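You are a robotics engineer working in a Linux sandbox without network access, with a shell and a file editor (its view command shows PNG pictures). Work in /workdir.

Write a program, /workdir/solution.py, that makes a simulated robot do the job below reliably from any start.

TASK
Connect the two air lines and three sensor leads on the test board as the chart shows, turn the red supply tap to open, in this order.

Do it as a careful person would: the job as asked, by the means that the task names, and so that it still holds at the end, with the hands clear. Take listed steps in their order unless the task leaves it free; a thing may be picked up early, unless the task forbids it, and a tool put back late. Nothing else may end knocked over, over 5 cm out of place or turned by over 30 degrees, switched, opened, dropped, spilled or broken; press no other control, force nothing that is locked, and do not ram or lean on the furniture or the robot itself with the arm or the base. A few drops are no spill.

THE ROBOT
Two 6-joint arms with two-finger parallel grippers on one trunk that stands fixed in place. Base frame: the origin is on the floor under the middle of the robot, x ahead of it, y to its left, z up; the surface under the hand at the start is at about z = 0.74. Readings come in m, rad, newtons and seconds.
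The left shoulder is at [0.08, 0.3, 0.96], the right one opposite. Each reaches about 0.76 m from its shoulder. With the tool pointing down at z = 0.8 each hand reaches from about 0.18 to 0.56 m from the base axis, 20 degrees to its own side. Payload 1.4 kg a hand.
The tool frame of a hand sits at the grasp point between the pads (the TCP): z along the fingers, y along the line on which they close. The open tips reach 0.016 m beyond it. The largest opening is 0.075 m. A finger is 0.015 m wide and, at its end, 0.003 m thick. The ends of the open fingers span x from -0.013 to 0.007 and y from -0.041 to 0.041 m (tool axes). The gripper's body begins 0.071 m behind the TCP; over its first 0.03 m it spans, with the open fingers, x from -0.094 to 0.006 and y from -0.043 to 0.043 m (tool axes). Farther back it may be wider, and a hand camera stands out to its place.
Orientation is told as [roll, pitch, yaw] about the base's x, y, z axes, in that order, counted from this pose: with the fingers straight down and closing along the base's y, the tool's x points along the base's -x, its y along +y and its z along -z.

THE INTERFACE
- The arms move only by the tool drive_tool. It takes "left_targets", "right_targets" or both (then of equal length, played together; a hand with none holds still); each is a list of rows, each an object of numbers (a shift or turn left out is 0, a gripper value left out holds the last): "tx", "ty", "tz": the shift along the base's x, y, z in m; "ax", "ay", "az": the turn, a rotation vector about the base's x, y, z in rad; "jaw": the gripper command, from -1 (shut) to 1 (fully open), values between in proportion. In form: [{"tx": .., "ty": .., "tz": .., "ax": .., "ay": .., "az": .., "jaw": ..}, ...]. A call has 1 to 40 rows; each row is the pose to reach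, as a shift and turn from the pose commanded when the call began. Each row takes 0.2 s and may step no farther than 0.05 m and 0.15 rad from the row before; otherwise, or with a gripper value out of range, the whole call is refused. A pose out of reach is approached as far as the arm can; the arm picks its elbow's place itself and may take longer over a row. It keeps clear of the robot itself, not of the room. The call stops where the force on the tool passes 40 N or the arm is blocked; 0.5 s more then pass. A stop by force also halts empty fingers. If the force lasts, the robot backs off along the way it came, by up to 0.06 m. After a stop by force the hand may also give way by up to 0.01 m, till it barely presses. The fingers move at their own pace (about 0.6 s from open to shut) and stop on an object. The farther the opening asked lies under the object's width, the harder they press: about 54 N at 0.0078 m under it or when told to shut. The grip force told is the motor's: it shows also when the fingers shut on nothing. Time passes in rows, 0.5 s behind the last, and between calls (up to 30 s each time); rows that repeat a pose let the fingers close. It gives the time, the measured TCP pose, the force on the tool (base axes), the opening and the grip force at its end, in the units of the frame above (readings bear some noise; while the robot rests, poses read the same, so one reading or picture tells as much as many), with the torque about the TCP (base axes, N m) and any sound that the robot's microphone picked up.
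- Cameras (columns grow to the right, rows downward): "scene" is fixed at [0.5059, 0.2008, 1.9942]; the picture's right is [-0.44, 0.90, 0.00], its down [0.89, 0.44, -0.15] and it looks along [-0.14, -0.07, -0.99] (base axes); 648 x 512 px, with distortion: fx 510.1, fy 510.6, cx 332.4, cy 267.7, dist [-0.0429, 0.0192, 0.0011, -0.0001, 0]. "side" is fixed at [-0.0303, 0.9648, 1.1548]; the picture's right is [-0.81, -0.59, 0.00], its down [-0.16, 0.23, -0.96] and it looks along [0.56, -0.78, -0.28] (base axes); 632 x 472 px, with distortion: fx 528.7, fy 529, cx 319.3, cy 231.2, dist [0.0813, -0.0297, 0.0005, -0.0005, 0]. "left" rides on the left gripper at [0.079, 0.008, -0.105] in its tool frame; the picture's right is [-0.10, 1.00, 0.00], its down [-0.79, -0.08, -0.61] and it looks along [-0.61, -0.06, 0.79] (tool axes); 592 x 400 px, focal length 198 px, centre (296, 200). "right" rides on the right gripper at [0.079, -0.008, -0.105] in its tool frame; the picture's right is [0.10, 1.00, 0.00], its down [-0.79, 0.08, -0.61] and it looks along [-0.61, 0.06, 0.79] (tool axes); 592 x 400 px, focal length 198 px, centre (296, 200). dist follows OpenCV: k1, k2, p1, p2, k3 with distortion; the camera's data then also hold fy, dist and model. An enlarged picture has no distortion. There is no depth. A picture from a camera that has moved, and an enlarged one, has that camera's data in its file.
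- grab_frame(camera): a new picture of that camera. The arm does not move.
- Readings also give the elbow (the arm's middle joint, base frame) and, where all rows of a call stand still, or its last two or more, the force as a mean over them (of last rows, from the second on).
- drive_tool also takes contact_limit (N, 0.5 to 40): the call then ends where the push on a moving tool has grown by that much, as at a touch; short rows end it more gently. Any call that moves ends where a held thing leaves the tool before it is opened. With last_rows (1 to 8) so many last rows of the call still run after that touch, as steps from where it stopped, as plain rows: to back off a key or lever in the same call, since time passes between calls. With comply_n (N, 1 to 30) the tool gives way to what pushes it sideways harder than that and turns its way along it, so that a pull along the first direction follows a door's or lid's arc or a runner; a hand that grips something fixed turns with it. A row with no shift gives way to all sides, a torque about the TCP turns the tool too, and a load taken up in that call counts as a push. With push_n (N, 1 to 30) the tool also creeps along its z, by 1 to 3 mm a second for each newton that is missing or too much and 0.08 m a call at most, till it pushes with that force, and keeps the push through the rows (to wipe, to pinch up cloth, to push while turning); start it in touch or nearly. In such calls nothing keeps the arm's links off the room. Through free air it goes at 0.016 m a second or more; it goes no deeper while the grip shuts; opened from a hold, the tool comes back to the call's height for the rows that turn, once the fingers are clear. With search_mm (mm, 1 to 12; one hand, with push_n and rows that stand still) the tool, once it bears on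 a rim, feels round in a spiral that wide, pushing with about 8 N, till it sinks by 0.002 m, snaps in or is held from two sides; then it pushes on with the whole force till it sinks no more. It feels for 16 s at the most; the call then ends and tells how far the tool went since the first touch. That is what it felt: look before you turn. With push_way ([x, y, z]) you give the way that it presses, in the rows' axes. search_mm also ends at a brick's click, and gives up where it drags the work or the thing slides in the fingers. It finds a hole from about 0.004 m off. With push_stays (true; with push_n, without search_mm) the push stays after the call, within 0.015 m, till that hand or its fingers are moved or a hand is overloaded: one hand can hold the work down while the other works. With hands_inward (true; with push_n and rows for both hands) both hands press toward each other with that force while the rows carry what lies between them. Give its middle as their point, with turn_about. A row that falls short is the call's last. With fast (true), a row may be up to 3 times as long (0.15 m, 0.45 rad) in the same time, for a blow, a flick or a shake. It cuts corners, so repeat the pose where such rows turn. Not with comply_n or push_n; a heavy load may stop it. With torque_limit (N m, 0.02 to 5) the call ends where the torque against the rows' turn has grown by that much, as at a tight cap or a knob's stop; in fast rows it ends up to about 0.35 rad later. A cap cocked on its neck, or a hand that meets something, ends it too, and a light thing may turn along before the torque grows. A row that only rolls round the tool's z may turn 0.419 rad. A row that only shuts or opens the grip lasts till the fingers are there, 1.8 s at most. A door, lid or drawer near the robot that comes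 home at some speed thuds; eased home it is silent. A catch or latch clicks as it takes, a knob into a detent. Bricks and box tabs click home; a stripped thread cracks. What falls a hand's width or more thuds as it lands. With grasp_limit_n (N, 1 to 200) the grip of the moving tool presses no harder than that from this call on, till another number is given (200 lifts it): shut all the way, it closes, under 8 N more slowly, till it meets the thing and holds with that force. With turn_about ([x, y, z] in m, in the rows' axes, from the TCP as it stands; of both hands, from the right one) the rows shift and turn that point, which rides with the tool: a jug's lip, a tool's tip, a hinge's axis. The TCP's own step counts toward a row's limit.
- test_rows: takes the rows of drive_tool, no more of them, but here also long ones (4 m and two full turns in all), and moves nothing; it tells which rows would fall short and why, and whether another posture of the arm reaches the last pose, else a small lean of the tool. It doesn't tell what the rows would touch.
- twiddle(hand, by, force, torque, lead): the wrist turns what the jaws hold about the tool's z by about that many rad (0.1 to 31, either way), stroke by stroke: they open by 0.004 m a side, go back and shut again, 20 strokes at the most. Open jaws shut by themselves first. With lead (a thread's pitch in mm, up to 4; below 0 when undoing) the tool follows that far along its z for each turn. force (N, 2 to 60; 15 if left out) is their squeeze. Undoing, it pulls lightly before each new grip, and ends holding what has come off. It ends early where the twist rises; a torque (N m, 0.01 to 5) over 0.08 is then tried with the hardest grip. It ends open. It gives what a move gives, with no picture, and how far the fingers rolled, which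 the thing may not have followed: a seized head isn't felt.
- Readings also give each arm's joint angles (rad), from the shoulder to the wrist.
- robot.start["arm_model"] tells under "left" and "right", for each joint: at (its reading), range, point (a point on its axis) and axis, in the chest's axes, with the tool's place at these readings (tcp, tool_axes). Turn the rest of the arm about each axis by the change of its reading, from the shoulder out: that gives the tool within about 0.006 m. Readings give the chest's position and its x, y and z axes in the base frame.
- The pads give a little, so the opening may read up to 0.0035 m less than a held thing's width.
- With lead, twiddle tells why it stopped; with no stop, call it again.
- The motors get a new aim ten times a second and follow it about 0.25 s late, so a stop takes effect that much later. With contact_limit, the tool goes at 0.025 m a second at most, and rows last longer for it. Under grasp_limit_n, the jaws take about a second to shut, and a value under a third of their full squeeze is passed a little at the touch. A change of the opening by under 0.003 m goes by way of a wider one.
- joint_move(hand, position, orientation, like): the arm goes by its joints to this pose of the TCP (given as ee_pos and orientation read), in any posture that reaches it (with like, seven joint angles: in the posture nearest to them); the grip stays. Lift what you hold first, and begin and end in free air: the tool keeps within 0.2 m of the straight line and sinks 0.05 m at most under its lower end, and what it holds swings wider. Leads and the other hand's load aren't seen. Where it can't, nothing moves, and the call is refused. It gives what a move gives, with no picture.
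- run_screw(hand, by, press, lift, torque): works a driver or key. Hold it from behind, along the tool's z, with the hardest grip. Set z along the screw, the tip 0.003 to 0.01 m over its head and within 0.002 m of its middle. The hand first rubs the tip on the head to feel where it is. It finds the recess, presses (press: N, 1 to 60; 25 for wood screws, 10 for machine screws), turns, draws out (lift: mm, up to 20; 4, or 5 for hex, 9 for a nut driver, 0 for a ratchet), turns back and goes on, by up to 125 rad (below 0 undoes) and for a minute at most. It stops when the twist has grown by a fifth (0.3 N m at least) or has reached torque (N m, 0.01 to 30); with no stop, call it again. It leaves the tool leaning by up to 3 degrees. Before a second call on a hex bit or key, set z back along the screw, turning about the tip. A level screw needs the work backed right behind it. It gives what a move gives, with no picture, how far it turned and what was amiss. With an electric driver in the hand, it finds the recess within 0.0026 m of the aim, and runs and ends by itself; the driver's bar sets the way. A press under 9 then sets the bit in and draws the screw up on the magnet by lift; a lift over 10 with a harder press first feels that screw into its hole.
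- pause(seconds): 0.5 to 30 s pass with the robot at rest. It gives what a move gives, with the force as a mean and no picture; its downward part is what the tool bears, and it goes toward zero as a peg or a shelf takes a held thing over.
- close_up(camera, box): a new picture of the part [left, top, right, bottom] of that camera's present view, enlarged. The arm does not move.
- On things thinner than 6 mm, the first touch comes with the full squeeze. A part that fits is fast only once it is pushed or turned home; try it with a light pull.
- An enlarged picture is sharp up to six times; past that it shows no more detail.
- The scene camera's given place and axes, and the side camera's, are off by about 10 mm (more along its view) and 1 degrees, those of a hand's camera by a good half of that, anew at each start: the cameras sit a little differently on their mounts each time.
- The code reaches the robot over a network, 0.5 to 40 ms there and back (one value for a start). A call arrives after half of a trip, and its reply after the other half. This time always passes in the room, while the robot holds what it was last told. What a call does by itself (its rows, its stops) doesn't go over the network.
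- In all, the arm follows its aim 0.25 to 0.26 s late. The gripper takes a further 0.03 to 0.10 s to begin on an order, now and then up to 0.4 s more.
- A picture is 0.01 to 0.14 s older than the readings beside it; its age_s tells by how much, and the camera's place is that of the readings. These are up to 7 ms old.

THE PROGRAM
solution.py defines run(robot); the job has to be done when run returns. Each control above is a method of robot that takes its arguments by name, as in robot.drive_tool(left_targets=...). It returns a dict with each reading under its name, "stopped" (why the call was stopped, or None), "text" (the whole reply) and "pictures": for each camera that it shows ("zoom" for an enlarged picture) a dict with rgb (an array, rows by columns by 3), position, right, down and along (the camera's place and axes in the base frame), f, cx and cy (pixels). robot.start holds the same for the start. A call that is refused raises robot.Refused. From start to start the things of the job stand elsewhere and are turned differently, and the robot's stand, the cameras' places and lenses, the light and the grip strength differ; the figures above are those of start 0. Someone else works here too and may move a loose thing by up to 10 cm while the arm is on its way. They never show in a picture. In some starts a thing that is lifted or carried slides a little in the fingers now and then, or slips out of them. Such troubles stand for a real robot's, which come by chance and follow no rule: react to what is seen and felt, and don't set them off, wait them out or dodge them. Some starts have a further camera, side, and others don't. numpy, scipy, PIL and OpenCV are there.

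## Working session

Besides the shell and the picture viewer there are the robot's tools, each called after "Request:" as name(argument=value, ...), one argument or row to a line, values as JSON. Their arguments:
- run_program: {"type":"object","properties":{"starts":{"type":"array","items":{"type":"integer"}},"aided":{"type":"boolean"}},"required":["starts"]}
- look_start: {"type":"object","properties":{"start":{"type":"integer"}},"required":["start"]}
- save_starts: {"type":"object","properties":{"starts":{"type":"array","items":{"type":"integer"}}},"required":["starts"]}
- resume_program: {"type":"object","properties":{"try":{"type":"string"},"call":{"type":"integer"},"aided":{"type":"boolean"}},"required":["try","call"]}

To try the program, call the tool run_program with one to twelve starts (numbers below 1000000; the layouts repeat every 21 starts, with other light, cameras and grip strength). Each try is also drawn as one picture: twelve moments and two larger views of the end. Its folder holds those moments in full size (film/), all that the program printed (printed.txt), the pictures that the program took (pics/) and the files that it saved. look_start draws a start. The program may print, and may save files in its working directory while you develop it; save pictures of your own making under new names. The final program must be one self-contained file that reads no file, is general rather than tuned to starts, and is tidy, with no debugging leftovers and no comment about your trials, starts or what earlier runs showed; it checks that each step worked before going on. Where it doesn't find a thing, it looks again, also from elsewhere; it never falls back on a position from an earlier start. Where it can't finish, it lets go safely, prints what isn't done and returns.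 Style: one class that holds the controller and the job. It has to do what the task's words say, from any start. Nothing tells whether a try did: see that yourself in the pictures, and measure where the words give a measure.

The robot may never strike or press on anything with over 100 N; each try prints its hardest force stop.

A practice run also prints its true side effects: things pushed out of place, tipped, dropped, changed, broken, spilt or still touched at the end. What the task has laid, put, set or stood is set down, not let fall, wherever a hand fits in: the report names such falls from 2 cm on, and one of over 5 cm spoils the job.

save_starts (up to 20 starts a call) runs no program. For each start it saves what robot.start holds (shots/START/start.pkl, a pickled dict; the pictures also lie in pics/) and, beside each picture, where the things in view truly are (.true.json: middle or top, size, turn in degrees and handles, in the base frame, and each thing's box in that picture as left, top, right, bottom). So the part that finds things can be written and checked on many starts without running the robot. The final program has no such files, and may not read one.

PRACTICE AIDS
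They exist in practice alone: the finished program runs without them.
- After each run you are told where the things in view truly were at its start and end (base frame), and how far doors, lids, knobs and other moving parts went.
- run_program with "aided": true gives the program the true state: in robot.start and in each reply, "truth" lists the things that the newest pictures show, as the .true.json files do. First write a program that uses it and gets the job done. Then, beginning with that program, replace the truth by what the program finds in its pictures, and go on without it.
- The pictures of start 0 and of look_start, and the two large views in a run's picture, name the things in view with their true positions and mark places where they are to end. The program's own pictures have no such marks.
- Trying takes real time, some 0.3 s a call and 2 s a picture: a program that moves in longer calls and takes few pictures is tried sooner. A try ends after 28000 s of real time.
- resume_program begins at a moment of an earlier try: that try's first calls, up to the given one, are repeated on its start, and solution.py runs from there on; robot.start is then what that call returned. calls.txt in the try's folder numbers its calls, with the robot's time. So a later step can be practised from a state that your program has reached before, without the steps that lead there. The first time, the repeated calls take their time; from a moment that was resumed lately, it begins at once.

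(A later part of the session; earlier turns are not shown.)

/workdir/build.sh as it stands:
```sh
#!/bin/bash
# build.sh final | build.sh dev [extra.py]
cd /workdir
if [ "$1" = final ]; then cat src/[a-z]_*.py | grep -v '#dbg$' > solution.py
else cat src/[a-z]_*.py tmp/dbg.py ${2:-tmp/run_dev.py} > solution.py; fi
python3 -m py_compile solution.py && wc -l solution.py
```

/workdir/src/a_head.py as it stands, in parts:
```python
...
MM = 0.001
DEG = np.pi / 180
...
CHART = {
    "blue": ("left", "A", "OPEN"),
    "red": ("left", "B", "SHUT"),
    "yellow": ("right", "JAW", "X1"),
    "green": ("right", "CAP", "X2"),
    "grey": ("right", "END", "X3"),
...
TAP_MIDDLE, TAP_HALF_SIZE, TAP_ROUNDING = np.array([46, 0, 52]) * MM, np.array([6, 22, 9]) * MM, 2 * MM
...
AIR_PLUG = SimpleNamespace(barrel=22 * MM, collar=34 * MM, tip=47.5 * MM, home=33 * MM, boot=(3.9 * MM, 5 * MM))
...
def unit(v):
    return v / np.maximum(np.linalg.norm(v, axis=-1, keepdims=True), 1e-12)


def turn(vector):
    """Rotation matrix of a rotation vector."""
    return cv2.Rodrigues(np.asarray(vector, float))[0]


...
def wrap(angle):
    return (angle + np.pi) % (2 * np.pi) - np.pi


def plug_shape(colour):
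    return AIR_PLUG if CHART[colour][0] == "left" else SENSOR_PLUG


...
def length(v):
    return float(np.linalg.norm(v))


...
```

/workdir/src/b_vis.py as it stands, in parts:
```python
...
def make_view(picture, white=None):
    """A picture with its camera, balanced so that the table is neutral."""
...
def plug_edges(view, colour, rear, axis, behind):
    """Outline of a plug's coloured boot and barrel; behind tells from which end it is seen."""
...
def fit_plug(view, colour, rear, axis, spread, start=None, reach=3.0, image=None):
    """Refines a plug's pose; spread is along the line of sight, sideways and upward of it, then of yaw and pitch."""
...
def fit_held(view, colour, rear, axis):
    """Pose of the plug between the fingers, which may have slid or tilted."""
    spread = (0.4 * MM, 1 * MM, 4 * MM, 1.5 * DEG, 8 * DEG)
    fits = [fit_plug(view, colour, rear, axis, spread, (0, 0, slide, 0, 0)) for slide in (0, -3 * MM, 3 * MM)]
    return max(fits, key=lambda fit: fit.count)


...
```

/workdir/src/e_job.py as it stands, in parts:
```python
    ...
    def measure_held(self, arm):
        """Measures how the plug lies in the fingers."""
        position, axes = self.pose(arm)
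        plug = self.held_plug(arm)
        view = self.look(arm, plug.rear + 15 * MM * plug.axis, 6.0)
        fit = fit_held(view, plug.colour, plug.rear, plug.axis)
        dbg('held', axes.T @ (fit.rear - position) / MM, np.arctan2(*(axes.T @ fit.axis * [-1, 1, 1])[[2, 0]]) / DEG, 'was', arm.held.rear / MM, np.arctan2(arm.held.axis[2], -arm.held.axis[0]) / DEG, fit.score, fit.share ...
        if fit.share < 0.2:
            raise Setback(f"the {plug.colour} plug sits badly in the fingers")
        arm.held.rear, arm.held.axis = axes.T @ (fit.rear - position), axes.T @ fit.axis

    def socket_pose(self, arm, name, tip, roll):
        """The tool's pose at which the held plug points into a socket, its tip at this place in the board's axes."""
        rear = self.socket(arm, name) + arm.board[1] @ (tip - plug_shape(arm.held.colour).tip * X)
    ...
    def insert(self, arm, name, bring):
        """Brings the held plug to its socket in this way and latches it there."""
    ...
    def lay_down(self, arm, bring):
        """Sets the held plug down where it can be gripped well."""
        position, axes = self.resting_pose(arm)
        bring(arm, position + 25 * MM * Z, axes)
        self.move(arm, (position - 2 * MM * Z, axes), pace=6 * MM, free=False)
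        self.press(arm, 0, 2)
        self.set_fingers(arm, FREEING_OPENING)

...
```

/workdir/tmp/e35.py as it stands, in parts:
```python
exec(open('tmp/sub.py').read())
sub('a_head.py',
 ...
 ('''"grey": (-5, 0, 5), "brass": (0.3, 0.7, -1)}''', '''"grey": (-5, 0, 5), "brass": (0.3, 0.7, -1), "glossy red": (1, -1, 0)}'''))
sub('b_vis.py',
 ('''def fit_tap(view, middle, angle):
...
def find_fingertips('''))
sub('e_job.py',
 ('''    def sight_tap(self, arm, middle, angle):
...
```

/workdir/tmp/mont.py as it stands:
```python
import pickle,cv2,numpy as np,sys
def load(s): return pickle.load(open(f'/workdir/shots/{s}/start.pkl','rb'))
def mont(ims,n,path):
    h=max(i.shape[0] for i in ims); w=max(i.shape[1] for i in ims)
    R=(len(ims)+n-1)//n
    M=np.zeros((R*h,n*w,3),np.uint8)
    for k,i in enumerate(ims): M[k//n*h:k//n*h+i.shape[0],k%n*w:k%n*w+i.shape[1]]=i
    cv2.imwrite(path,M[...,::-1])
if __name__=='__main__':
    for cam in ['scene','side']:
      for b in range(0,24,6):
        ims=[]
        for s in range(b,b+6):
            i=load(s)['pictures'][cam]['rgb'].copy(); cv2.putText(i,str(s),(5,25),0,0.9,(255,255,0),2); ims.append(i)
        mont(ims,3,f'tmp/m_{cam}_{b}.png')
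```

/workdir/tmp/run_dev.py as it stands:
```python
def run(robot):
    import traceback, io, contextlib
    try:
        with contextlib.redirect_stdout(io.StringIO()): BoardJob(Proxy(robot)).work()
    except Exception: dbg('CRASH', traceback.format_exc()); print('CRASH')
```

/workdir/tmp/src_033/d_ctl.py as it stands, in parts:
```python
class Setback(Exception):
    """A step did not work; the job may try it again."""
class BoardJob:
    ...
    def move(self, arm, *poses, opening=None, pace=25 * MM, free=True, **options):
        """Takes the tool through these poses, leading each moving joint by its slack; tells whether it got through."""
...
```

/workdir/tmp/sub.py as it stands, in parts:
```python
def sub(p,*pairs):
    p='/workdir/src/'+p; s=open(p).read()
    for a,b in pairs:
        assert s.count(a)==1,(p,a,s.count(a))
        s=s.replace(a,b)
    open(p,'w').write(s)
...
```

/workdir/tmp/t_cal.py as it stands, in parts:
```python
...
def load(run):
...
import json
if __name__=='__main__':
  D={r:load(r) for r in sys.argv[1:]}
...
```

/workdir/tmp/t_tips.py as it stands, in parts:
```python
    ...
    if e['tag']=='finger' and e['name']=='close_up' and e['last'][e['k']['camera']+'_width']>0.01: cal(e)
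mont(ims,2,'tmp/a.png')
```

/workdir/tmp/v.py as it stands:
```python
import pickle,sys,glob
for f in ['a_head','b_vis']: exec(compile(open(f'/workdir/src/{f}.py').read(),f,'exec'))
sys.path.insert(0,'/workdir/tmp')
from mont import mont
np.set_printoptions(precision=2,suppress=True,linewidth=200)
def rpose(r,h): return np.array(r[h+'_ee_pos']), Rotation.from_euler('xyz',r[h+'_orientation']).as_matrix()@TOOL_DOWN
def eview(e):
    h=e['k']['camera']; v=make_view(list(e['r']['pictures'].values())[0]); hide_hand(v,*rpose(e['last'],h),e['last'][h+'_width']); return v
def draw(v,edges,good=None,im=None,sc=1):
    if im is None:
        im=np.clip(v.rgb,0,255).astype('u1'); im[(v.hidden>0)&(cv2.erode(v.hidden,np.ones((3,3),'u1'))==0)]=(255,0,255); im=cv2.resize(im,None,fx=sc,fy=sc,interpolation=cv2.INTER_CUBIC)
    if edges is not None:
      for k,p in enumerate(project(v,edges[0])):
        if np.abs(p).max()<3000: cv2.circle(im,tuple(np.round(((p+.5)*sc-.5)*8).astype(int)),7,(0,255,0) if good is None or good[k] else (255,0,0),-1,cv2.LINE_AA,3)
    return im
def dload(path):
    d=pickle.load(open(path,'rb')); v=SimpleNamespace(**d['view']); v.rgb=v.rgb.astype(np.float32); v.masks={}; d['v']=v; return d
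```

```bash
cd /workdir && cat > tmp/mk_held.py <<'EOF'
exec(open('tmp/v.py').read())
sys.path.insert(0,'tmp'); from raw import raw
import os
st=pickle.load(open('shots/0/start.pkl','rb')); CAM={}
for h in('left','right'):
    v=make_view(st['pictures'][h]); p,a=rpose(st,h); CAM[h]=v.axes@a
out=[]
for run in sorted(glob.glob('runs/02[68]_*')+glob.glob('runs/03*_*')):
    if not os.path.exists(run+'/raw.pkl'): continue
    R=raw(run); tap=None
    for c in R:
        for t in R[c][2].get('truth') or []:
            if 'tap' in t['name']: tap=np.array(t['centre'])
        if tap is not None: break
    if tap is None: continue
    for f in sorted(glob.glob(run+'/d*_held.jpg')):
        n=int(f[-12:-9]); 
        if not os.path.exists(f'{run}/d{n+1:03d}_board.jpg'): continue
        d=dload(f'{run}/d{n:03d}.pkl'); b=pickle.load(open(f'{run}/d{n+1:03d}.pkl','rb'))
        if b['tag'][2]<0.5 or not d['truth']: continue
        v=d['v']; col=d['plug'].colour; h=CHART[col][0]; axes=v.axes.T@CAM[h]; tag=d['tag']
        pos=d['plug'].rear-axes@tag[1]*MM; a=tag[5]*DEG
        was=(pos+axes@tag[4]*MM, axes@np.array([-np.cos(a),0,np.sin(a)]))
        o,A=b['extra'][4:6]
        P=[t for t in d['truth'] if t['name'].startswith(col) and 'plug' in t['name']]
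        if not P: continue
        W=[o+A@(np.array(t['centre'])-tap+TAP_MIDDLE) for t in P]
        k=np.argmin([length(w-pos) for w in W]); t=P[k]
        if length(W[k]-pos)>0.04: continue
        y=np.radians(t['yaw']+90); y=wrap(2*y)/2; e=np.radians(t['tilt']-90)
        ax=A@np.array([np.cos(y)*np.cos(e),np.sin(y)*np.cos(e),np.sin(e)])
        v.rgb=v.rgb.astype('u1')
        out.append(dict(f=f,v=v,col=col,pos=pos,axes=axes,was=was,fit=(d['plug'].rear,d['plug'].axis),centre=W[k],axis=ax,share=tag[7],width=tag[8]*MM,yaw=t['yaw'],tilt=t['tilt']))
pickle.dump(out,open('tmp/held.pkl','wb')); print(len(out))
def pitch(o,ax): l=o['axes'].T@ax; return np.arctan2(l[2],-l[0])/DEG
E=np.array([(pitch(o,o['was'][1]),pitch(o,o['fit'][1]),pitch(o,o['axis']),o['share'],o['yaw']) for o in out])
print(np.percentile(E[:,1]-E[:,2],[0,5,25,50,75,95,100]))
for o,e in zip(out,E):
    if abs(e[1]-e[2])>7: print(o['f'][5:-9],o['col'],np.round(e,2),o['tilt'])
EOF
python3 tmp/mk_held.py | head -90
```

```text
640
[-27.07  -6.85  -2.39  -1.43  -0.27   1.29  23.34]
028_start10/d073 red [ 27.57  27.32  34.65   0.8  -90.  ] 84
028_start10/d082 red [ 27.33  27.32  34.48   0.8  -90.  ] 84
028_start10/d095 red [ 27.52  27.46  35.     0.69 -91.  ] 82
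028_start10/d102 red [ 27.46  27.17  34.74   0.69 -89.  ] 84
028_start11/d225 grey [ 28.13  29.79  39.44   0.65 -85.  ] 79
028_start12/d176 grey [ 28.66  27.57  37.72   0.54 -85.  ] 81
028_start12/d184 grey [ 27.5   28.6   37.98   0.54 -87.  ] 81
028_start12/d189 grey [ 28.52  26.74  37.58   0.54 -88.  ] 82
028_start12/d195 grey [ 26.66  26.61  37.09   0.54 -85.  ] 80
028_start12/d202 grey [ 26.53  26.54  37.37   0.58 -86.  ] 80
028_start12/d208 grey [ 26.46  26.56  37.69   0.58 -85.  ] 79
028_start12/d216 grey [ 26.48  26.7   37.41   0.54 -86.  ] 80
028_start12/d222 grey [ 26.62  26.77  37.01   0.58 -86.  ] 81
032_start20/d161 yellow [32.39 32.18 40.01  0.41 86.  ] 82
032_start20/d167 yellow [32.16 30.32 39.83  0.53 85.  ] 82
032_start35/d134 yellow [ 28.32  27.08  52.34   0.5  -64.  ] 75
032_start35/d140 yellow [ 27.15  26.85  53.91   0.5  -62.  ] 73
032_start35/d148 yellow [ 26.92  27.31  53.92   0.5  -63.  ] 73
032_start35/d156 yellow [ 27.39  27.46  52.95   0.48 -63.  ] 74
032_start35/d162 yellow [ 27.53  27.18  53.28   0.45 -63.  ] 74
032_start35/d170 yellow [ 27.25  27.88  53.33   0.45 -64.  ] 74
032_start35/d176 yellow [ 27.95  26.91  50.23   0.43 -66.  ] 76
032_start35/d185 yellow [ 26.98  26.49  49.8    0.38 -67.  ] 76
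032_start35/d191 yellow [ 26.57  26.31  50.14   0.43 -66.  ] 75
032_start35/d199 yellow [ 26.39  26.03  49.4    0.43 -68.  ] 76
032_start35/d205 yellow [ 26.11  25.8   49.24   0.43 -66.  ] 75
032_start35/d213 yellow [ 25.87  25.96  48.07   0.43 -67.  ] 76
032_start35/d219 yellow [ 26.03  25.64  48.23   0.43 -67.  ] 76
033_start43/d145 green [ 28.11  28.56   9.15   0.21 -88.  ] 109
033_start43/d153 green [ 28.47  25.35   8.57   0.38 -89.  ] 111
033_start43/d159 green [ 25.26  16.55   8.15   0.55 -90.  ] 107
033_start47/d045 blue [ 27.13  25.2    1.85   0.27 -85.  ] 115
033_start47/d053 blue [ 25.14  23.67   1.99   0.32 -85.  ] 114
033_start47/d059 blue [ 23.61  21.62   1.63   0.27 -85.  ] 112
033_start47/d066 blue [ 21.56  19.61   1.78   0.5  -85.  ] 110
033_start47/d072 blue [ 19.55  18.65   1.52   0.47 -85.  ] 109
033_start47/d077 blue [ 18.59  17.77   1.62   0.47 -85.  ] 108
033_start47/d083 blue [ 17.71  16.89   1.54   0.47 -85.  ] 106
033_start47/d090 blue [ 16.83  16.03   2.13   0.45 -85.  ] 106
033_start47/d096 blue [ 15.97  15.26   2.02   0.48 -86.  ] 104
033_start47/d101 blue [ 15.2   14.71   2.19   0.48 -86.  ] 104
033_start59/d125 yellow [ 27.93  25.35  33.87   0.71 -92.  ] 84
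033_start59/d131 yellow [ 25.3   24.34  33.13   0.62 -95.  ] 82
033_start59/d137 yellow [ 24.3   23.4   32.72   0.62 -95.  ] 82
```

```bash
cd /workdir && cat > tmp/t_held.py <<'EOF'
exec(open('tmp/v.py').read())
import time
D=pickle.load(open('tmp/held.pkl','rb'))
def pitch(o,ax): l=o['axes'].T@ax; return np.arctan2(l[2],-l[0])/DEG
def tiperr(o,rear,axis):
    sh=plug_shape(o['col']); half=(27.5 if sh is AIR_PLUG else 25)*MM
    e=rear+sh.tip*axis-(o['centre']+half*o['axis']); side=unit(np.cross(Z,o['axis']))
    return np.array([e@o['axis'],e@side,e@np.cross(o['axis'],side)])/MM
seen=set(); S=[]
for o in D:
    key=(o['f'][:18],o['col'],round(o['pos'][1]/0.02))
    if key in seen: continue
    seen.add(key); o['odd']=abs(pitch(o,o['was'][1])-pitch(o,o['axis']))>6; S.append(o)
def view(o):
    v=SimpleNamespace(**vars(o['v'])); v.rgb=v.rgb.astype(np.float32); v.masks={}; v.hidden=v.hidden.copy(); return v
def report(name,fn,SS=None,show=True):
    t=time.process_time(); R=[]
    for o in SS or S:
        f=fn(o); o['new']=f; R.append((pitch(o,f.axis)-pitch(o,o['axis']),*tiperr(o,f.rear,f.axis),f.share,o['odd']))
    R=np.array(R); n=R[R[:,5]==0]
    print(name,len(R),'t %.2f'%((time.process_time()-t)/len(R)),'normal: pitch',np.percentile(n[:,0],[0,2,50,98,100]),'tipz',np.percentile(n[:,3],[0,2,50,98,100]),'sd',n[:,:4].std(0),'share',np.percentile(n[:,4],[0,5,50]))
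    if show:
      for o,r in zip(SS or S,R):
        if o['odd'] or abs(r[0])>6: print('   ',o['f'][5:-9],o['col'],'tilted %.0f'%(pitch(o,o['axis'])-pitch(o,o['was'][1])),r[:5])
if __name__=='__main__':
    report('old',lambda o:fit_held(view(o),o['col'],*o['was']))
EOF
python3 tmp/t_held.py
```

```text
old 378 t 0.12 normal: pitch [-7.79 -4.29 -1.32  1.44  4.81] tipz [-2.8  -1.71 -0.54  0.75  2.59] sd [1.43 1.01 0.7  0.7 ] share [0.33 0.59 0.81]
    028_start10/d067 red tilted 6 [-6.8   5.11  0.61 -0.53  0.8 ]
    028_start11/d225 grey tilted 11 [-9.2   6.02 -3.49  1.01  0.7 ]
    028_start12/d176 grey tilted 9 [-10.02   6.51  -3.11   0.33   0.5 ]
    032_start20/d161 yellow tilted 8 [-7.57 15.16  3.38 -2.8   0.41]
    032_start35/d134 yellow tilted 24 [-25.2   -1.86 -11.18   4.34   0.5 ]
    033_start43/d059 red tilted 7 [-6.06  7.39 -1.19 -0.6   0.64]
    033_start43/d145 green tilted -19 [18.84 -2.2  -2.31 -9.42  0.21]
    033_start43/d153 green tilted -20 [15.81 -3.18 -2.1  -8.25  0.38]
    033_start47/d045 blue tilted -25 [ 23.32  -5.47  -1.67 -15.     0.27]
    033_start59/d125 yellow tilted 6 [-7.79 -1.52  1.59  2.59  0.59]
    033_start59/d137 yellow tilted 8 [-8.55 -1.    1.81  2.12  0.53]
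```

```bash
cd /workdir && cat > tmp/t_held2.py <<'EOF'
exec(open('tmp/t_held.py').read().split("if __name__")[0])
def tight(v):
    """hidden only where dark and neutral"""
    s=cv2.GaussianBlur(v.rgb,(0,0),1.0); top=s.max(-1)
    core=cv2.erode(v.hidden,np.ones((41,41),'u1'))>0
    level=np.percentile(top[core],90)
    dark=(top<level*1.15+3)&(top-s.min(-1)<0.25*top+4)
    v.hidden=cv2.dilate(((v.hidden>0)&dark|core).astype('u1')*255,np.ones((7,7),'u1'))
    return v
def fit2(o,T=True,margin=3,loose=(6*MM,1*MM,4*MM,1.5*DEG,8*DEG),tilts=(-24,-12,0,12),slides=(-4,0,4)):
    v=view(o); v=tight(v) if T else v
    rear,axis=o['was']; col=o['col']
    best=fit_held(v,col,rear,axis); y=o['axes'][:,1]; mid=rear+7*MM*axis
    F=[]
    for t in tilts:
        a=turn(t*DEG*y)@axis
        F+=[fit_plug(v,col,mid-7*MM*a,a,loose,(0,0,s*MM,0,0)) for s in slides]
    b=max(F,key=lambda f:f.count); o['F']=F; o['tight']=best; o['vv']=v
    return b if b.count>=best.count+margin else best
if __name__=='__main__':
    report('tightmask',lambda o:fit_held(tight(view(o)),o['col'],*o['was']))
    SS=[o for k,o in enumerate(S) if o['odd'] or k%3==0]
    report('multi',fit2,SS)
    ims=[]
    for o in SS:
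        if o['odd']:
            f=o['new']; v=o['vv']; ims.append(cv2.resize(draw(v,plug_edges(v,o['col'],f.rear,f.axis,True),f.good)[:330,130:460],None,fx=1,fy=1))
    ims+=[ims[0]*0]*(-len(ims)%4)
    cv2.imwrite('tmp/a.png',np.vstack([np.hstack(ims[k:k+4]) for k in range(0,len(ims),4)])[...,::-1])
EOF
python3 tmp/t_held2.py
```

```text
tightmask 378 t 0.14 normal: pitch [-8.32 -4.33 -1.28  1.58  4.96] tipz [-2.78 -1.74 -0.55  0.77  2.82] sd [1.48 1.01 0.7  0.71] share [0.28 0.57 0.69]
    028_start10/d067 red tilted 6 [-7.46  5.01  0.63 -0.19  0.56]
    028_start11/d225 grey tilted 11 [-8.95  6.05 -3.57  0.88  0.57]
    028_start12/d176 grey tilted 9 [-10.21   6.5   -3.11   0.46   0.46]
    032_start20/d161 yellow tilted 8 [-8.43 15.07  3.55 -2.31  0.31]
    032_start35/d134 yellow tilted 24 [-25.08  -1.84 -11.18   4.28   0.33]
    033_start43/d059 red tilted 7 [-5.95  7.41 -1.11 -0.66  0.46]
    033_start43/d145 green tilted -19 [19.67 -2.31 -2.5  -9.85  0.11]
    033_start43/d153 green tilted -20 [15.95 -3.25 -2.15 -8.37  0.36]
    033_start47/d045 blue tilted -25 [ 23.11  -5.4   -1.71 -14.86   0.21]
    033_start59/d125 yellow tilted 6 [-8.32 -1.58  1.47  2.82  0.67]
    033_start59/d137 yellow tilted 8 [-9.81 -1.17  1.86  2.67  0.6 ]
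multi 133 t 0.28 normal: pitch [-6.05 -4.21 -1.31  1.54  2.47] tipz [-1.94 -1.75 -0.66  0.82  1.23] sd [1.39 0.97 0.67 0.74] share [0.47 0.58 0.7 ]
    028_start11/d225 grey tilted 11 [-8.95  6.05 -3.57  0.88  0.57]
    028_start12/d176 grey tilted 9 [-5.64  2.02 -3.08 -0.07  0.72]
    032_start20/d161 yellow tilted 8 [-8.43 15.07  3.55 -2.31  0.31]
    032_start35/d134 yellow tilted 24 [-11.21  -0.68  -9.2   -0.75   0.65]
    033_start43/d059 red tilted 7 [-5.95  7.41 -1.11 -0.66  0.46]
    033_start43/d145 green tilted -19 [ 6.27 -1.97 -2.36 -2.91  0.65]
    033_start43/d153 green tilted -20 [ 0.73  0.61 -1.83 -1.68  0.75]
    033_start47/d045 blue tilted -25 [-0.09 -0.84 -1.5  -0.35  0.71]
    033_start59/d017 red tilted 2 [-6.05  2.07 -0.45  1.12  0.82]
    033_start59/d137 yellow tilted 8 [ 0.98 -1.21  2.04 -1.76  0.72]
```

View /workdir/tmp/a.png

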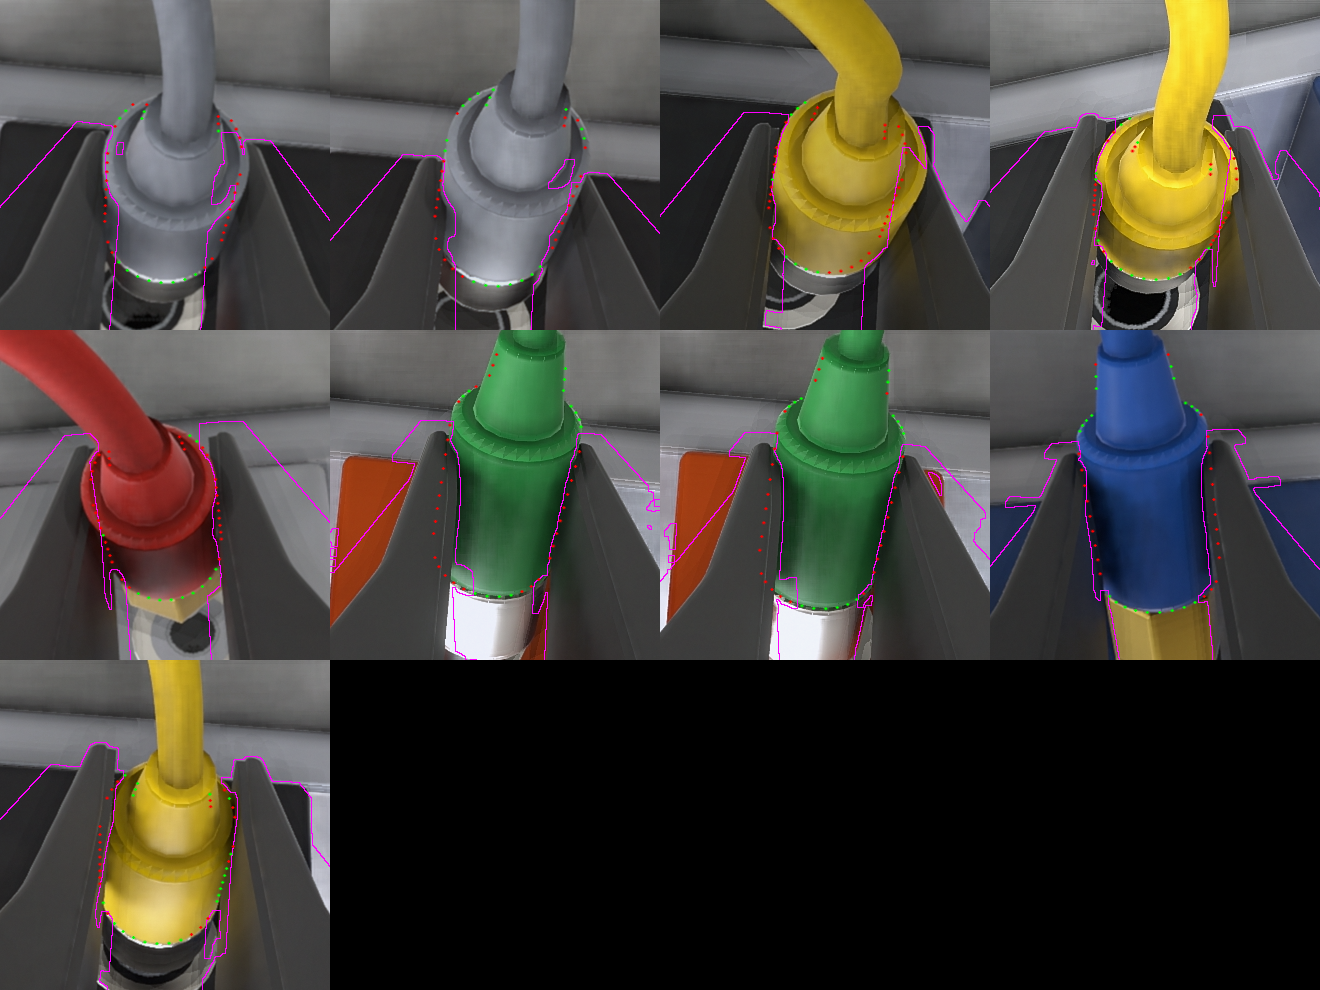

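```bash
cd /workdir && python3 - <<'EOF'
import sys; sys.path.insert(0,'tmp'); from raw import raw
import numpy as np
R=raw('runs/033_start43')
for c in (177,178,179,180,181,182):
    n,k,r=R[c]
    rows=k.get('left_targets',[])
    print(c,n,len(rows),[np.round([x['tx'],x['ty'],x['tz']],3).tolist() for x in rows[-7:]] if c in(179,180) else '',r['left_ee_pos'],r['left_orientation'],r['left_wrist_force'],r['left_width'],r['stopped'],[(t['centre'],t.get('tilt')) for t in r.get('truth') or [] if 'red air plug' in t['name']])
print(R[179][2]['text'][:400])
EOF
cat > tmp/t_held3.py <<'EOF'
exec(open('tmp/t_held2.py').read().split("if __name__")[0])
SS=[o for k,o in enumerate(S) if o['odd'] or k%2==0]
report('multi nomask',lambda o:fit2(o,False,tilts=(-28,-18,-9,0,10)),SS)
print([ (max(f.count for f in o['F'])-o['tight'].count) for o in SS if not o['odd']])
print([ (max(f.count for f in o['F'])-o['tight'].count, round(o['tight'].share,2)) for o in SS if o['odd']])
EOF
python3 tmp/t_held3.py
```

```text
177 drive_tool 7  [0.4008, 0.3029, 0.786] [0.038, -0.485, -0.068] [3.5, -0.6, -1.5] 0.0136 None [([0.41, 0.301, 0.789], 87), ([0.436, 0.139, 0.782], 90)]
178 drive_tool 17  [0.3885, 0.3223, 0.7735] [0.026, -0.463, -0.061] [-3.1, -2.6, 0.6] 0.0136 None [([0.398, 0.322, 0.776], 86), ([0.436, 0.139, 0.782], 90)]
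179 drive_tool 8 [[-0.008, -0.002, -0.017], [-0.009, -0.002, -0.022], [-0.01, -0.002, -0.028], [-0.011, -0.002, -0.031], [-0.012, -0.002, -0.032], [-0.012, -0.002, -0.033], [-0.012, -0.002, -0.033]] [0.3809, 0.3208, 0.7489] [0.024, -0.442, -0.063] [-1.6, -0.7, 4.2] 0.0136 stopped in row 6 (left hand): the force on the tool passed its limit at 40 N (the readings are from after the stop); the commanded pose is now the measured one [([0.391, 0.322, 0.751], 84), ([0.436, 0.139, 0.782], 90)]
180 drive_tool 3 [[0.0, 0.0, 0.0], [0.0, 0.0, 0.0], [0.0, 0.0, 0.0]] [0.3809, 0.3208, 0.749] [0.024, -0.442, -0.063] [-2.0, -0.8, 2.8] 0.0136 None [([0.391, 0.322, 0.751], 84), ([0.436, 0.139, 0.782], 90)]
181 drive_tool 4  [0.3804, 0.306, 0.7507] [-0.042, -0.445, -0.059] [-4.1, -5.0, 5.0] 0.06 None [([0.375, 0.303, 0.75], 78), ([0.436, 0.139, 0.782], 90)]
182 drive_tool 4  [0.3804, 0.306, 0.7508] [-0.041, -0.443, -0.06] [-4.1, -4.6, 4.3] 0.06 None [([0.375, 0.303, 0.75], 78), ([0.436, 0.139, 0.782], 90)]
clock: 305.7
left_ee_pos: [0.3809, 0.3208, 0.7489]
left_orientation: [0.024, -0.442, -0.063]
left_wrist_force: [-1.6, -0.7, 4.2]
left_torque: [0.06, -0.11, 0.05]
left_width: 0.0136
left_gripper_force: 53.2
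left_joint angles: [-0.065, 0.422, 0.0, 2.417, -0.14, 1.539, -0.115]
left_elbow: [0.1881, 0.3082, 1.2024]
right_ee_pos: [0.3979, -0.3021, 0.8825]
right_orientation: [-0.014, -0.007, 0.012]
rightTraceback (most recent call last):
  File "/workdir/tmp/t_held3.py", line 1, in <module>
    exec(open('tmp/t_held2.py').read().split("if __name__")[0])
    ~~~~^^^^^^^^^^^^^^^^^^^^^^^^^^^^^^^^^^^^^^^^^^^^^^^^^^^^^^^
  File "<string>", line 1
    exec(open('tmp/t_held.py').read().split("
                                            ^
SyntaxError: unterminated string literal (detected at line 1)
```

```bash
cd /workdir && sed -i '1s/.*/exec(open("tmp\/t_held2.py").read().split("\\nif __name__")[0])/' tmp/t_held3.py && python3 tmp/t_held3.py
```

```text
multi nomask 195 t 0.30 normal: pitch [-6.81 -4.51 -1.21  1.59  3.24] tipz [-2.23 -1.67 -0.49  0.75  1.41] sd [1.53 1.02 0.73 0.7 ] share [0.41 0.62 0.81]
    028_start11/d225 grey tilted 11 [-9.2   6.02 -3.49  1.01  0.7 ]
    028_start12/d176 grey tilted 9 [-6.34  2.91 -3.13 -0.05  0.68]
    032_start20/d161 yellow tilted 8 [-7.57 15.16  3.38 -2.8   0.41]
    032_start35/d134 yellow tilted 24 [-25.2   -1.86 -11.18   4.34   0.5 ]
    033_start43/d059 red tilted 7 [-6.06  7.39 -1.19 -0.6   0.64]
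    033_start43/d145 green tilted -19 [-6.6  -1.77 -2.51  5.33  0.71]
    033_start43/d153 green tilted -20 [-6.34 -1.53 -2.31  5.85  0.67]
    033_start47/d045 blue tilted -25 [-2.08 -0.54 -1.37  0.44  0.91]
    033_start51/d147 grey tilted 2 [-6.81  2.25 -0.66  1.41  0.65]
    033_start59/d137 yellow tilted 8 [-8.55 -1.    1.81  2.12  0.53]
[1, 1, 1, 1, -1, 0, 0, 2, 0, 0, 0, 3, 0, 0, -1, 2, 0, 0, 0, 0, 1, 0, 2, 0, 3, 1, 3, 0, 1, 1, 0, 3, -1, 1, 0, -1, 1, 1, 0, -1, 1, 1, 0, -1, 0, 2, 1, 1, 0, 1, -1, 0, 1, 0, 0, 2, -1, 2, 0, 0, 0, 0, 1, 3, 1, 1, 0, 0, -2, 0, 0, 1, 0, 0, -1, 0, 2, -1, 0, 0, 0, 0, 0, 0, 4, 0, 1, 0, 4, 0, 0, 1, 1, 2, 2, 1, -1, -1, 0, -1, 1, -1, -1, -1, 2, 0, 2, 0, 3, 3, 0, 2, 2, 1, 0, 0, -1, 0, 0, 1, -1, 0, 1, -1, 0, 1, 0, 2, 1, 0, 1, 0, 0, 1, 1, 2, 0, 0, 2, 1, 0, 1, 1, 1, 0, 2, 2, 3, 2, 1, 2, 0, 0, 1, 1, 0, 1, 1, -1, 1, 1, 1, 0, 0, 3, -1, 0, 1, 0, 1, 0, 2, 4, 0, 0, -1, 0, 0, 3, 2, -1, 1, 0, 1, 1, 1]
[(0, np.float64(0.7)), (3, np.float64(0.5)), (0, np.float64(0.41)), (2, np.float64(0.5)), (-1, np.float64(0.64)), (12, np.float64(0.21)), (6, np.float64(0.38)), (14, np.float64(0.27)), (2, np.float64(0.53))]
```

```bash
cd /workdir && cat > tmp/e36.py <<'EOF'
exec(open('tmp/sub.py').read())
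sub('b_vis.py',
 ('''    """Pose of the plug between the fingers, which may have slid or tilted."""
    spread = (0.4 * MM, 1 * MM, 4 * MM, 1.5 * DEG, 8 * DEG)
    fits = [fit_plug(view, colour, rear, axis, spread, (0, 0, slide, 0, 0)) for slide in (0, -3 * MM, 3 * MM)]
    return max(fits, key=lambda fit: fit.count)
''','''    """Pose of the plug between the fingers, which may have slid or, if the picture clearly shows it, tilted."""
    spread, fits = (0.4 * MM, 1 * MM, 4 * MM, 1.5 * DEG, 8 * DEG), []
    for tilt, slide in product(np.array([0, 12, 20, 28, -15]) * DEG, (0, -3 * MM, 3 * MM)):
        tilted = turn(tilt * unit(np.cross(axis, Z))) @ axis
        fits.append(fit_plug(view, colour, rear + 7 * MM * (axis - tilted), tilted, spread, (0, 0, slide, 0, 0)))
        fits[-1].merit = fits[-1].count - 4 * (tilt != 0)
    return max(fits, key=lambda fit: fit.merit)
'''))
sub('e_job.py',
 ('''        if fit.share < 0.2:
            raise Setback(f"the {plug.colour} plug sits badly in the fingers")
        arm.held.rear, arm.held.axis = axes.T @ (fit.rear - position), axes.T @ fit.axis
''','''        arm.held.rear, arm.held.axis = axes.T @ (fit.rear - position), axes.T @ fit.axis
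        if fit.share < 0.3 or fit.axis @ plug.axis < np.cos(10 * DEG):
            raise Setback(f"the {plug.colour} plug sits badly in the fingers")
'''),
 ('''self.move(arm, (position - 2 * MM * Z, axes), pace=6 * MM, free=False)''','''self.move(arm, (position - 2 * MM * Z, axes), pace=3 * MM, free=False)'''))
EOF
python3 tmp/e36.py; cat > tmp/t_held4.py <<'EOF'
exec(open("tmp/t_held.py").read().split("\nif __name__")[0])
d=dload('runs/033_start45/d018.pkl'); p=d['plug']; f=fit_held(d['v'],'red',p.rear,p.axis); print('45:',f.share,np.arccos(f.axis@p.axis)/DEG, f.params/MM, [t for t in d['truth'] if 'red air plug' in t['name']])
report('new',lambda o:fit_held(view(o),o['col'],*o['was']))
for o in S:
    f=o['new']; a=np.arccos(min(f.axis@o['was'][1],1))/DEG
    if f.share<0.4 or a>7: print('flag',o['f'],o['odd'],round(f.share,2),round(a,1))
EOF
python3 tmp/t_held4.py
```

```text
45: 0.5 19.089902289213207 [ -0.     0.24  -4.68   2.58 -15.9 ] [{'name': 'red air plug', 'centre': [0.348, 0.358, 0.748], 'size': [0.015, 0.015, 0.06], 'yaw': -42.0, 'tilt': 90, 'foot_top_z': [0.739, 0.756]}, {'name': 'red air plug', 'centre': [0.418, 0.187, 0.792], 'size': [0.015, 0.015, 0.06], 'yaw': -92.0, 'tilt': 96, 'foot_top_z': [0.78, 0.804]}]
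new 378 t 0.25 normal: pitch [-7.79 -4.29 -1.32  1.44  4.81] tipz [-2.8  -1.71 -0.54  0.75  2.59] sd [1.43 1.01 0.7  0.7 ] share [0.33 0.59 0.81]
    028_start10/d067 red tilted 6 [-6.8   5.11  0.61 -0.53  0.8 ]
    028_start11/d225 grey tilted 11 [-9.2   6.02 -3.49  1.01  0.7 ]
    028_start12/d176 grey tilted 9 [-10.02   6.51  -3.11   0.33   0.5 ]
    032_start20/d161 yellow tilted 8 [ 9.21 16.03  4.01 -9.22  0.56]
    032_start35/d134 yellow tilted 24 [-25.2   -1.86 -11.18   4.34   0.5 ]
    033_start43/d059 red tilted 7 [-6.06  7.39 -1.19 -0.6   0.64]
    033_start43/d145 green tilted -19 [-7.12 -1.96 -2.65  5.89  0.71]
    033_start43/d153 green tilted -20 [-5.95 -1.83 -2.38  6.13  0.71]
    033_start47/d045 blue tilted -25 [ 3.97 -1.92 -1.49 -1.55  0.82]
    033_start59/d125 yellow tilted 6 [-7.79 -1.52  1.59  2.59  0.59]
    033_start59/d137 yellow tilted 8 [-8.55 -1.    1.81  2.12  0.53]
flag runs/028_start8/d224_held.jpg False 0.33 2.3
flag runs/032_start20/d161_held.jpg True 0.56 16.8
flag runs/033_start43/d145_held.jpg True 0.71 26.1
flag runs/033_start43/d153_held.jpg True 0.71 25.9
flag runs/033_start47/d045_held.jpg True 0.82 21.3
```

```bash
cd /workdir && ./build.sh dev && cp -r src tmp/src_034
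```

```text
1767 solution.py
```

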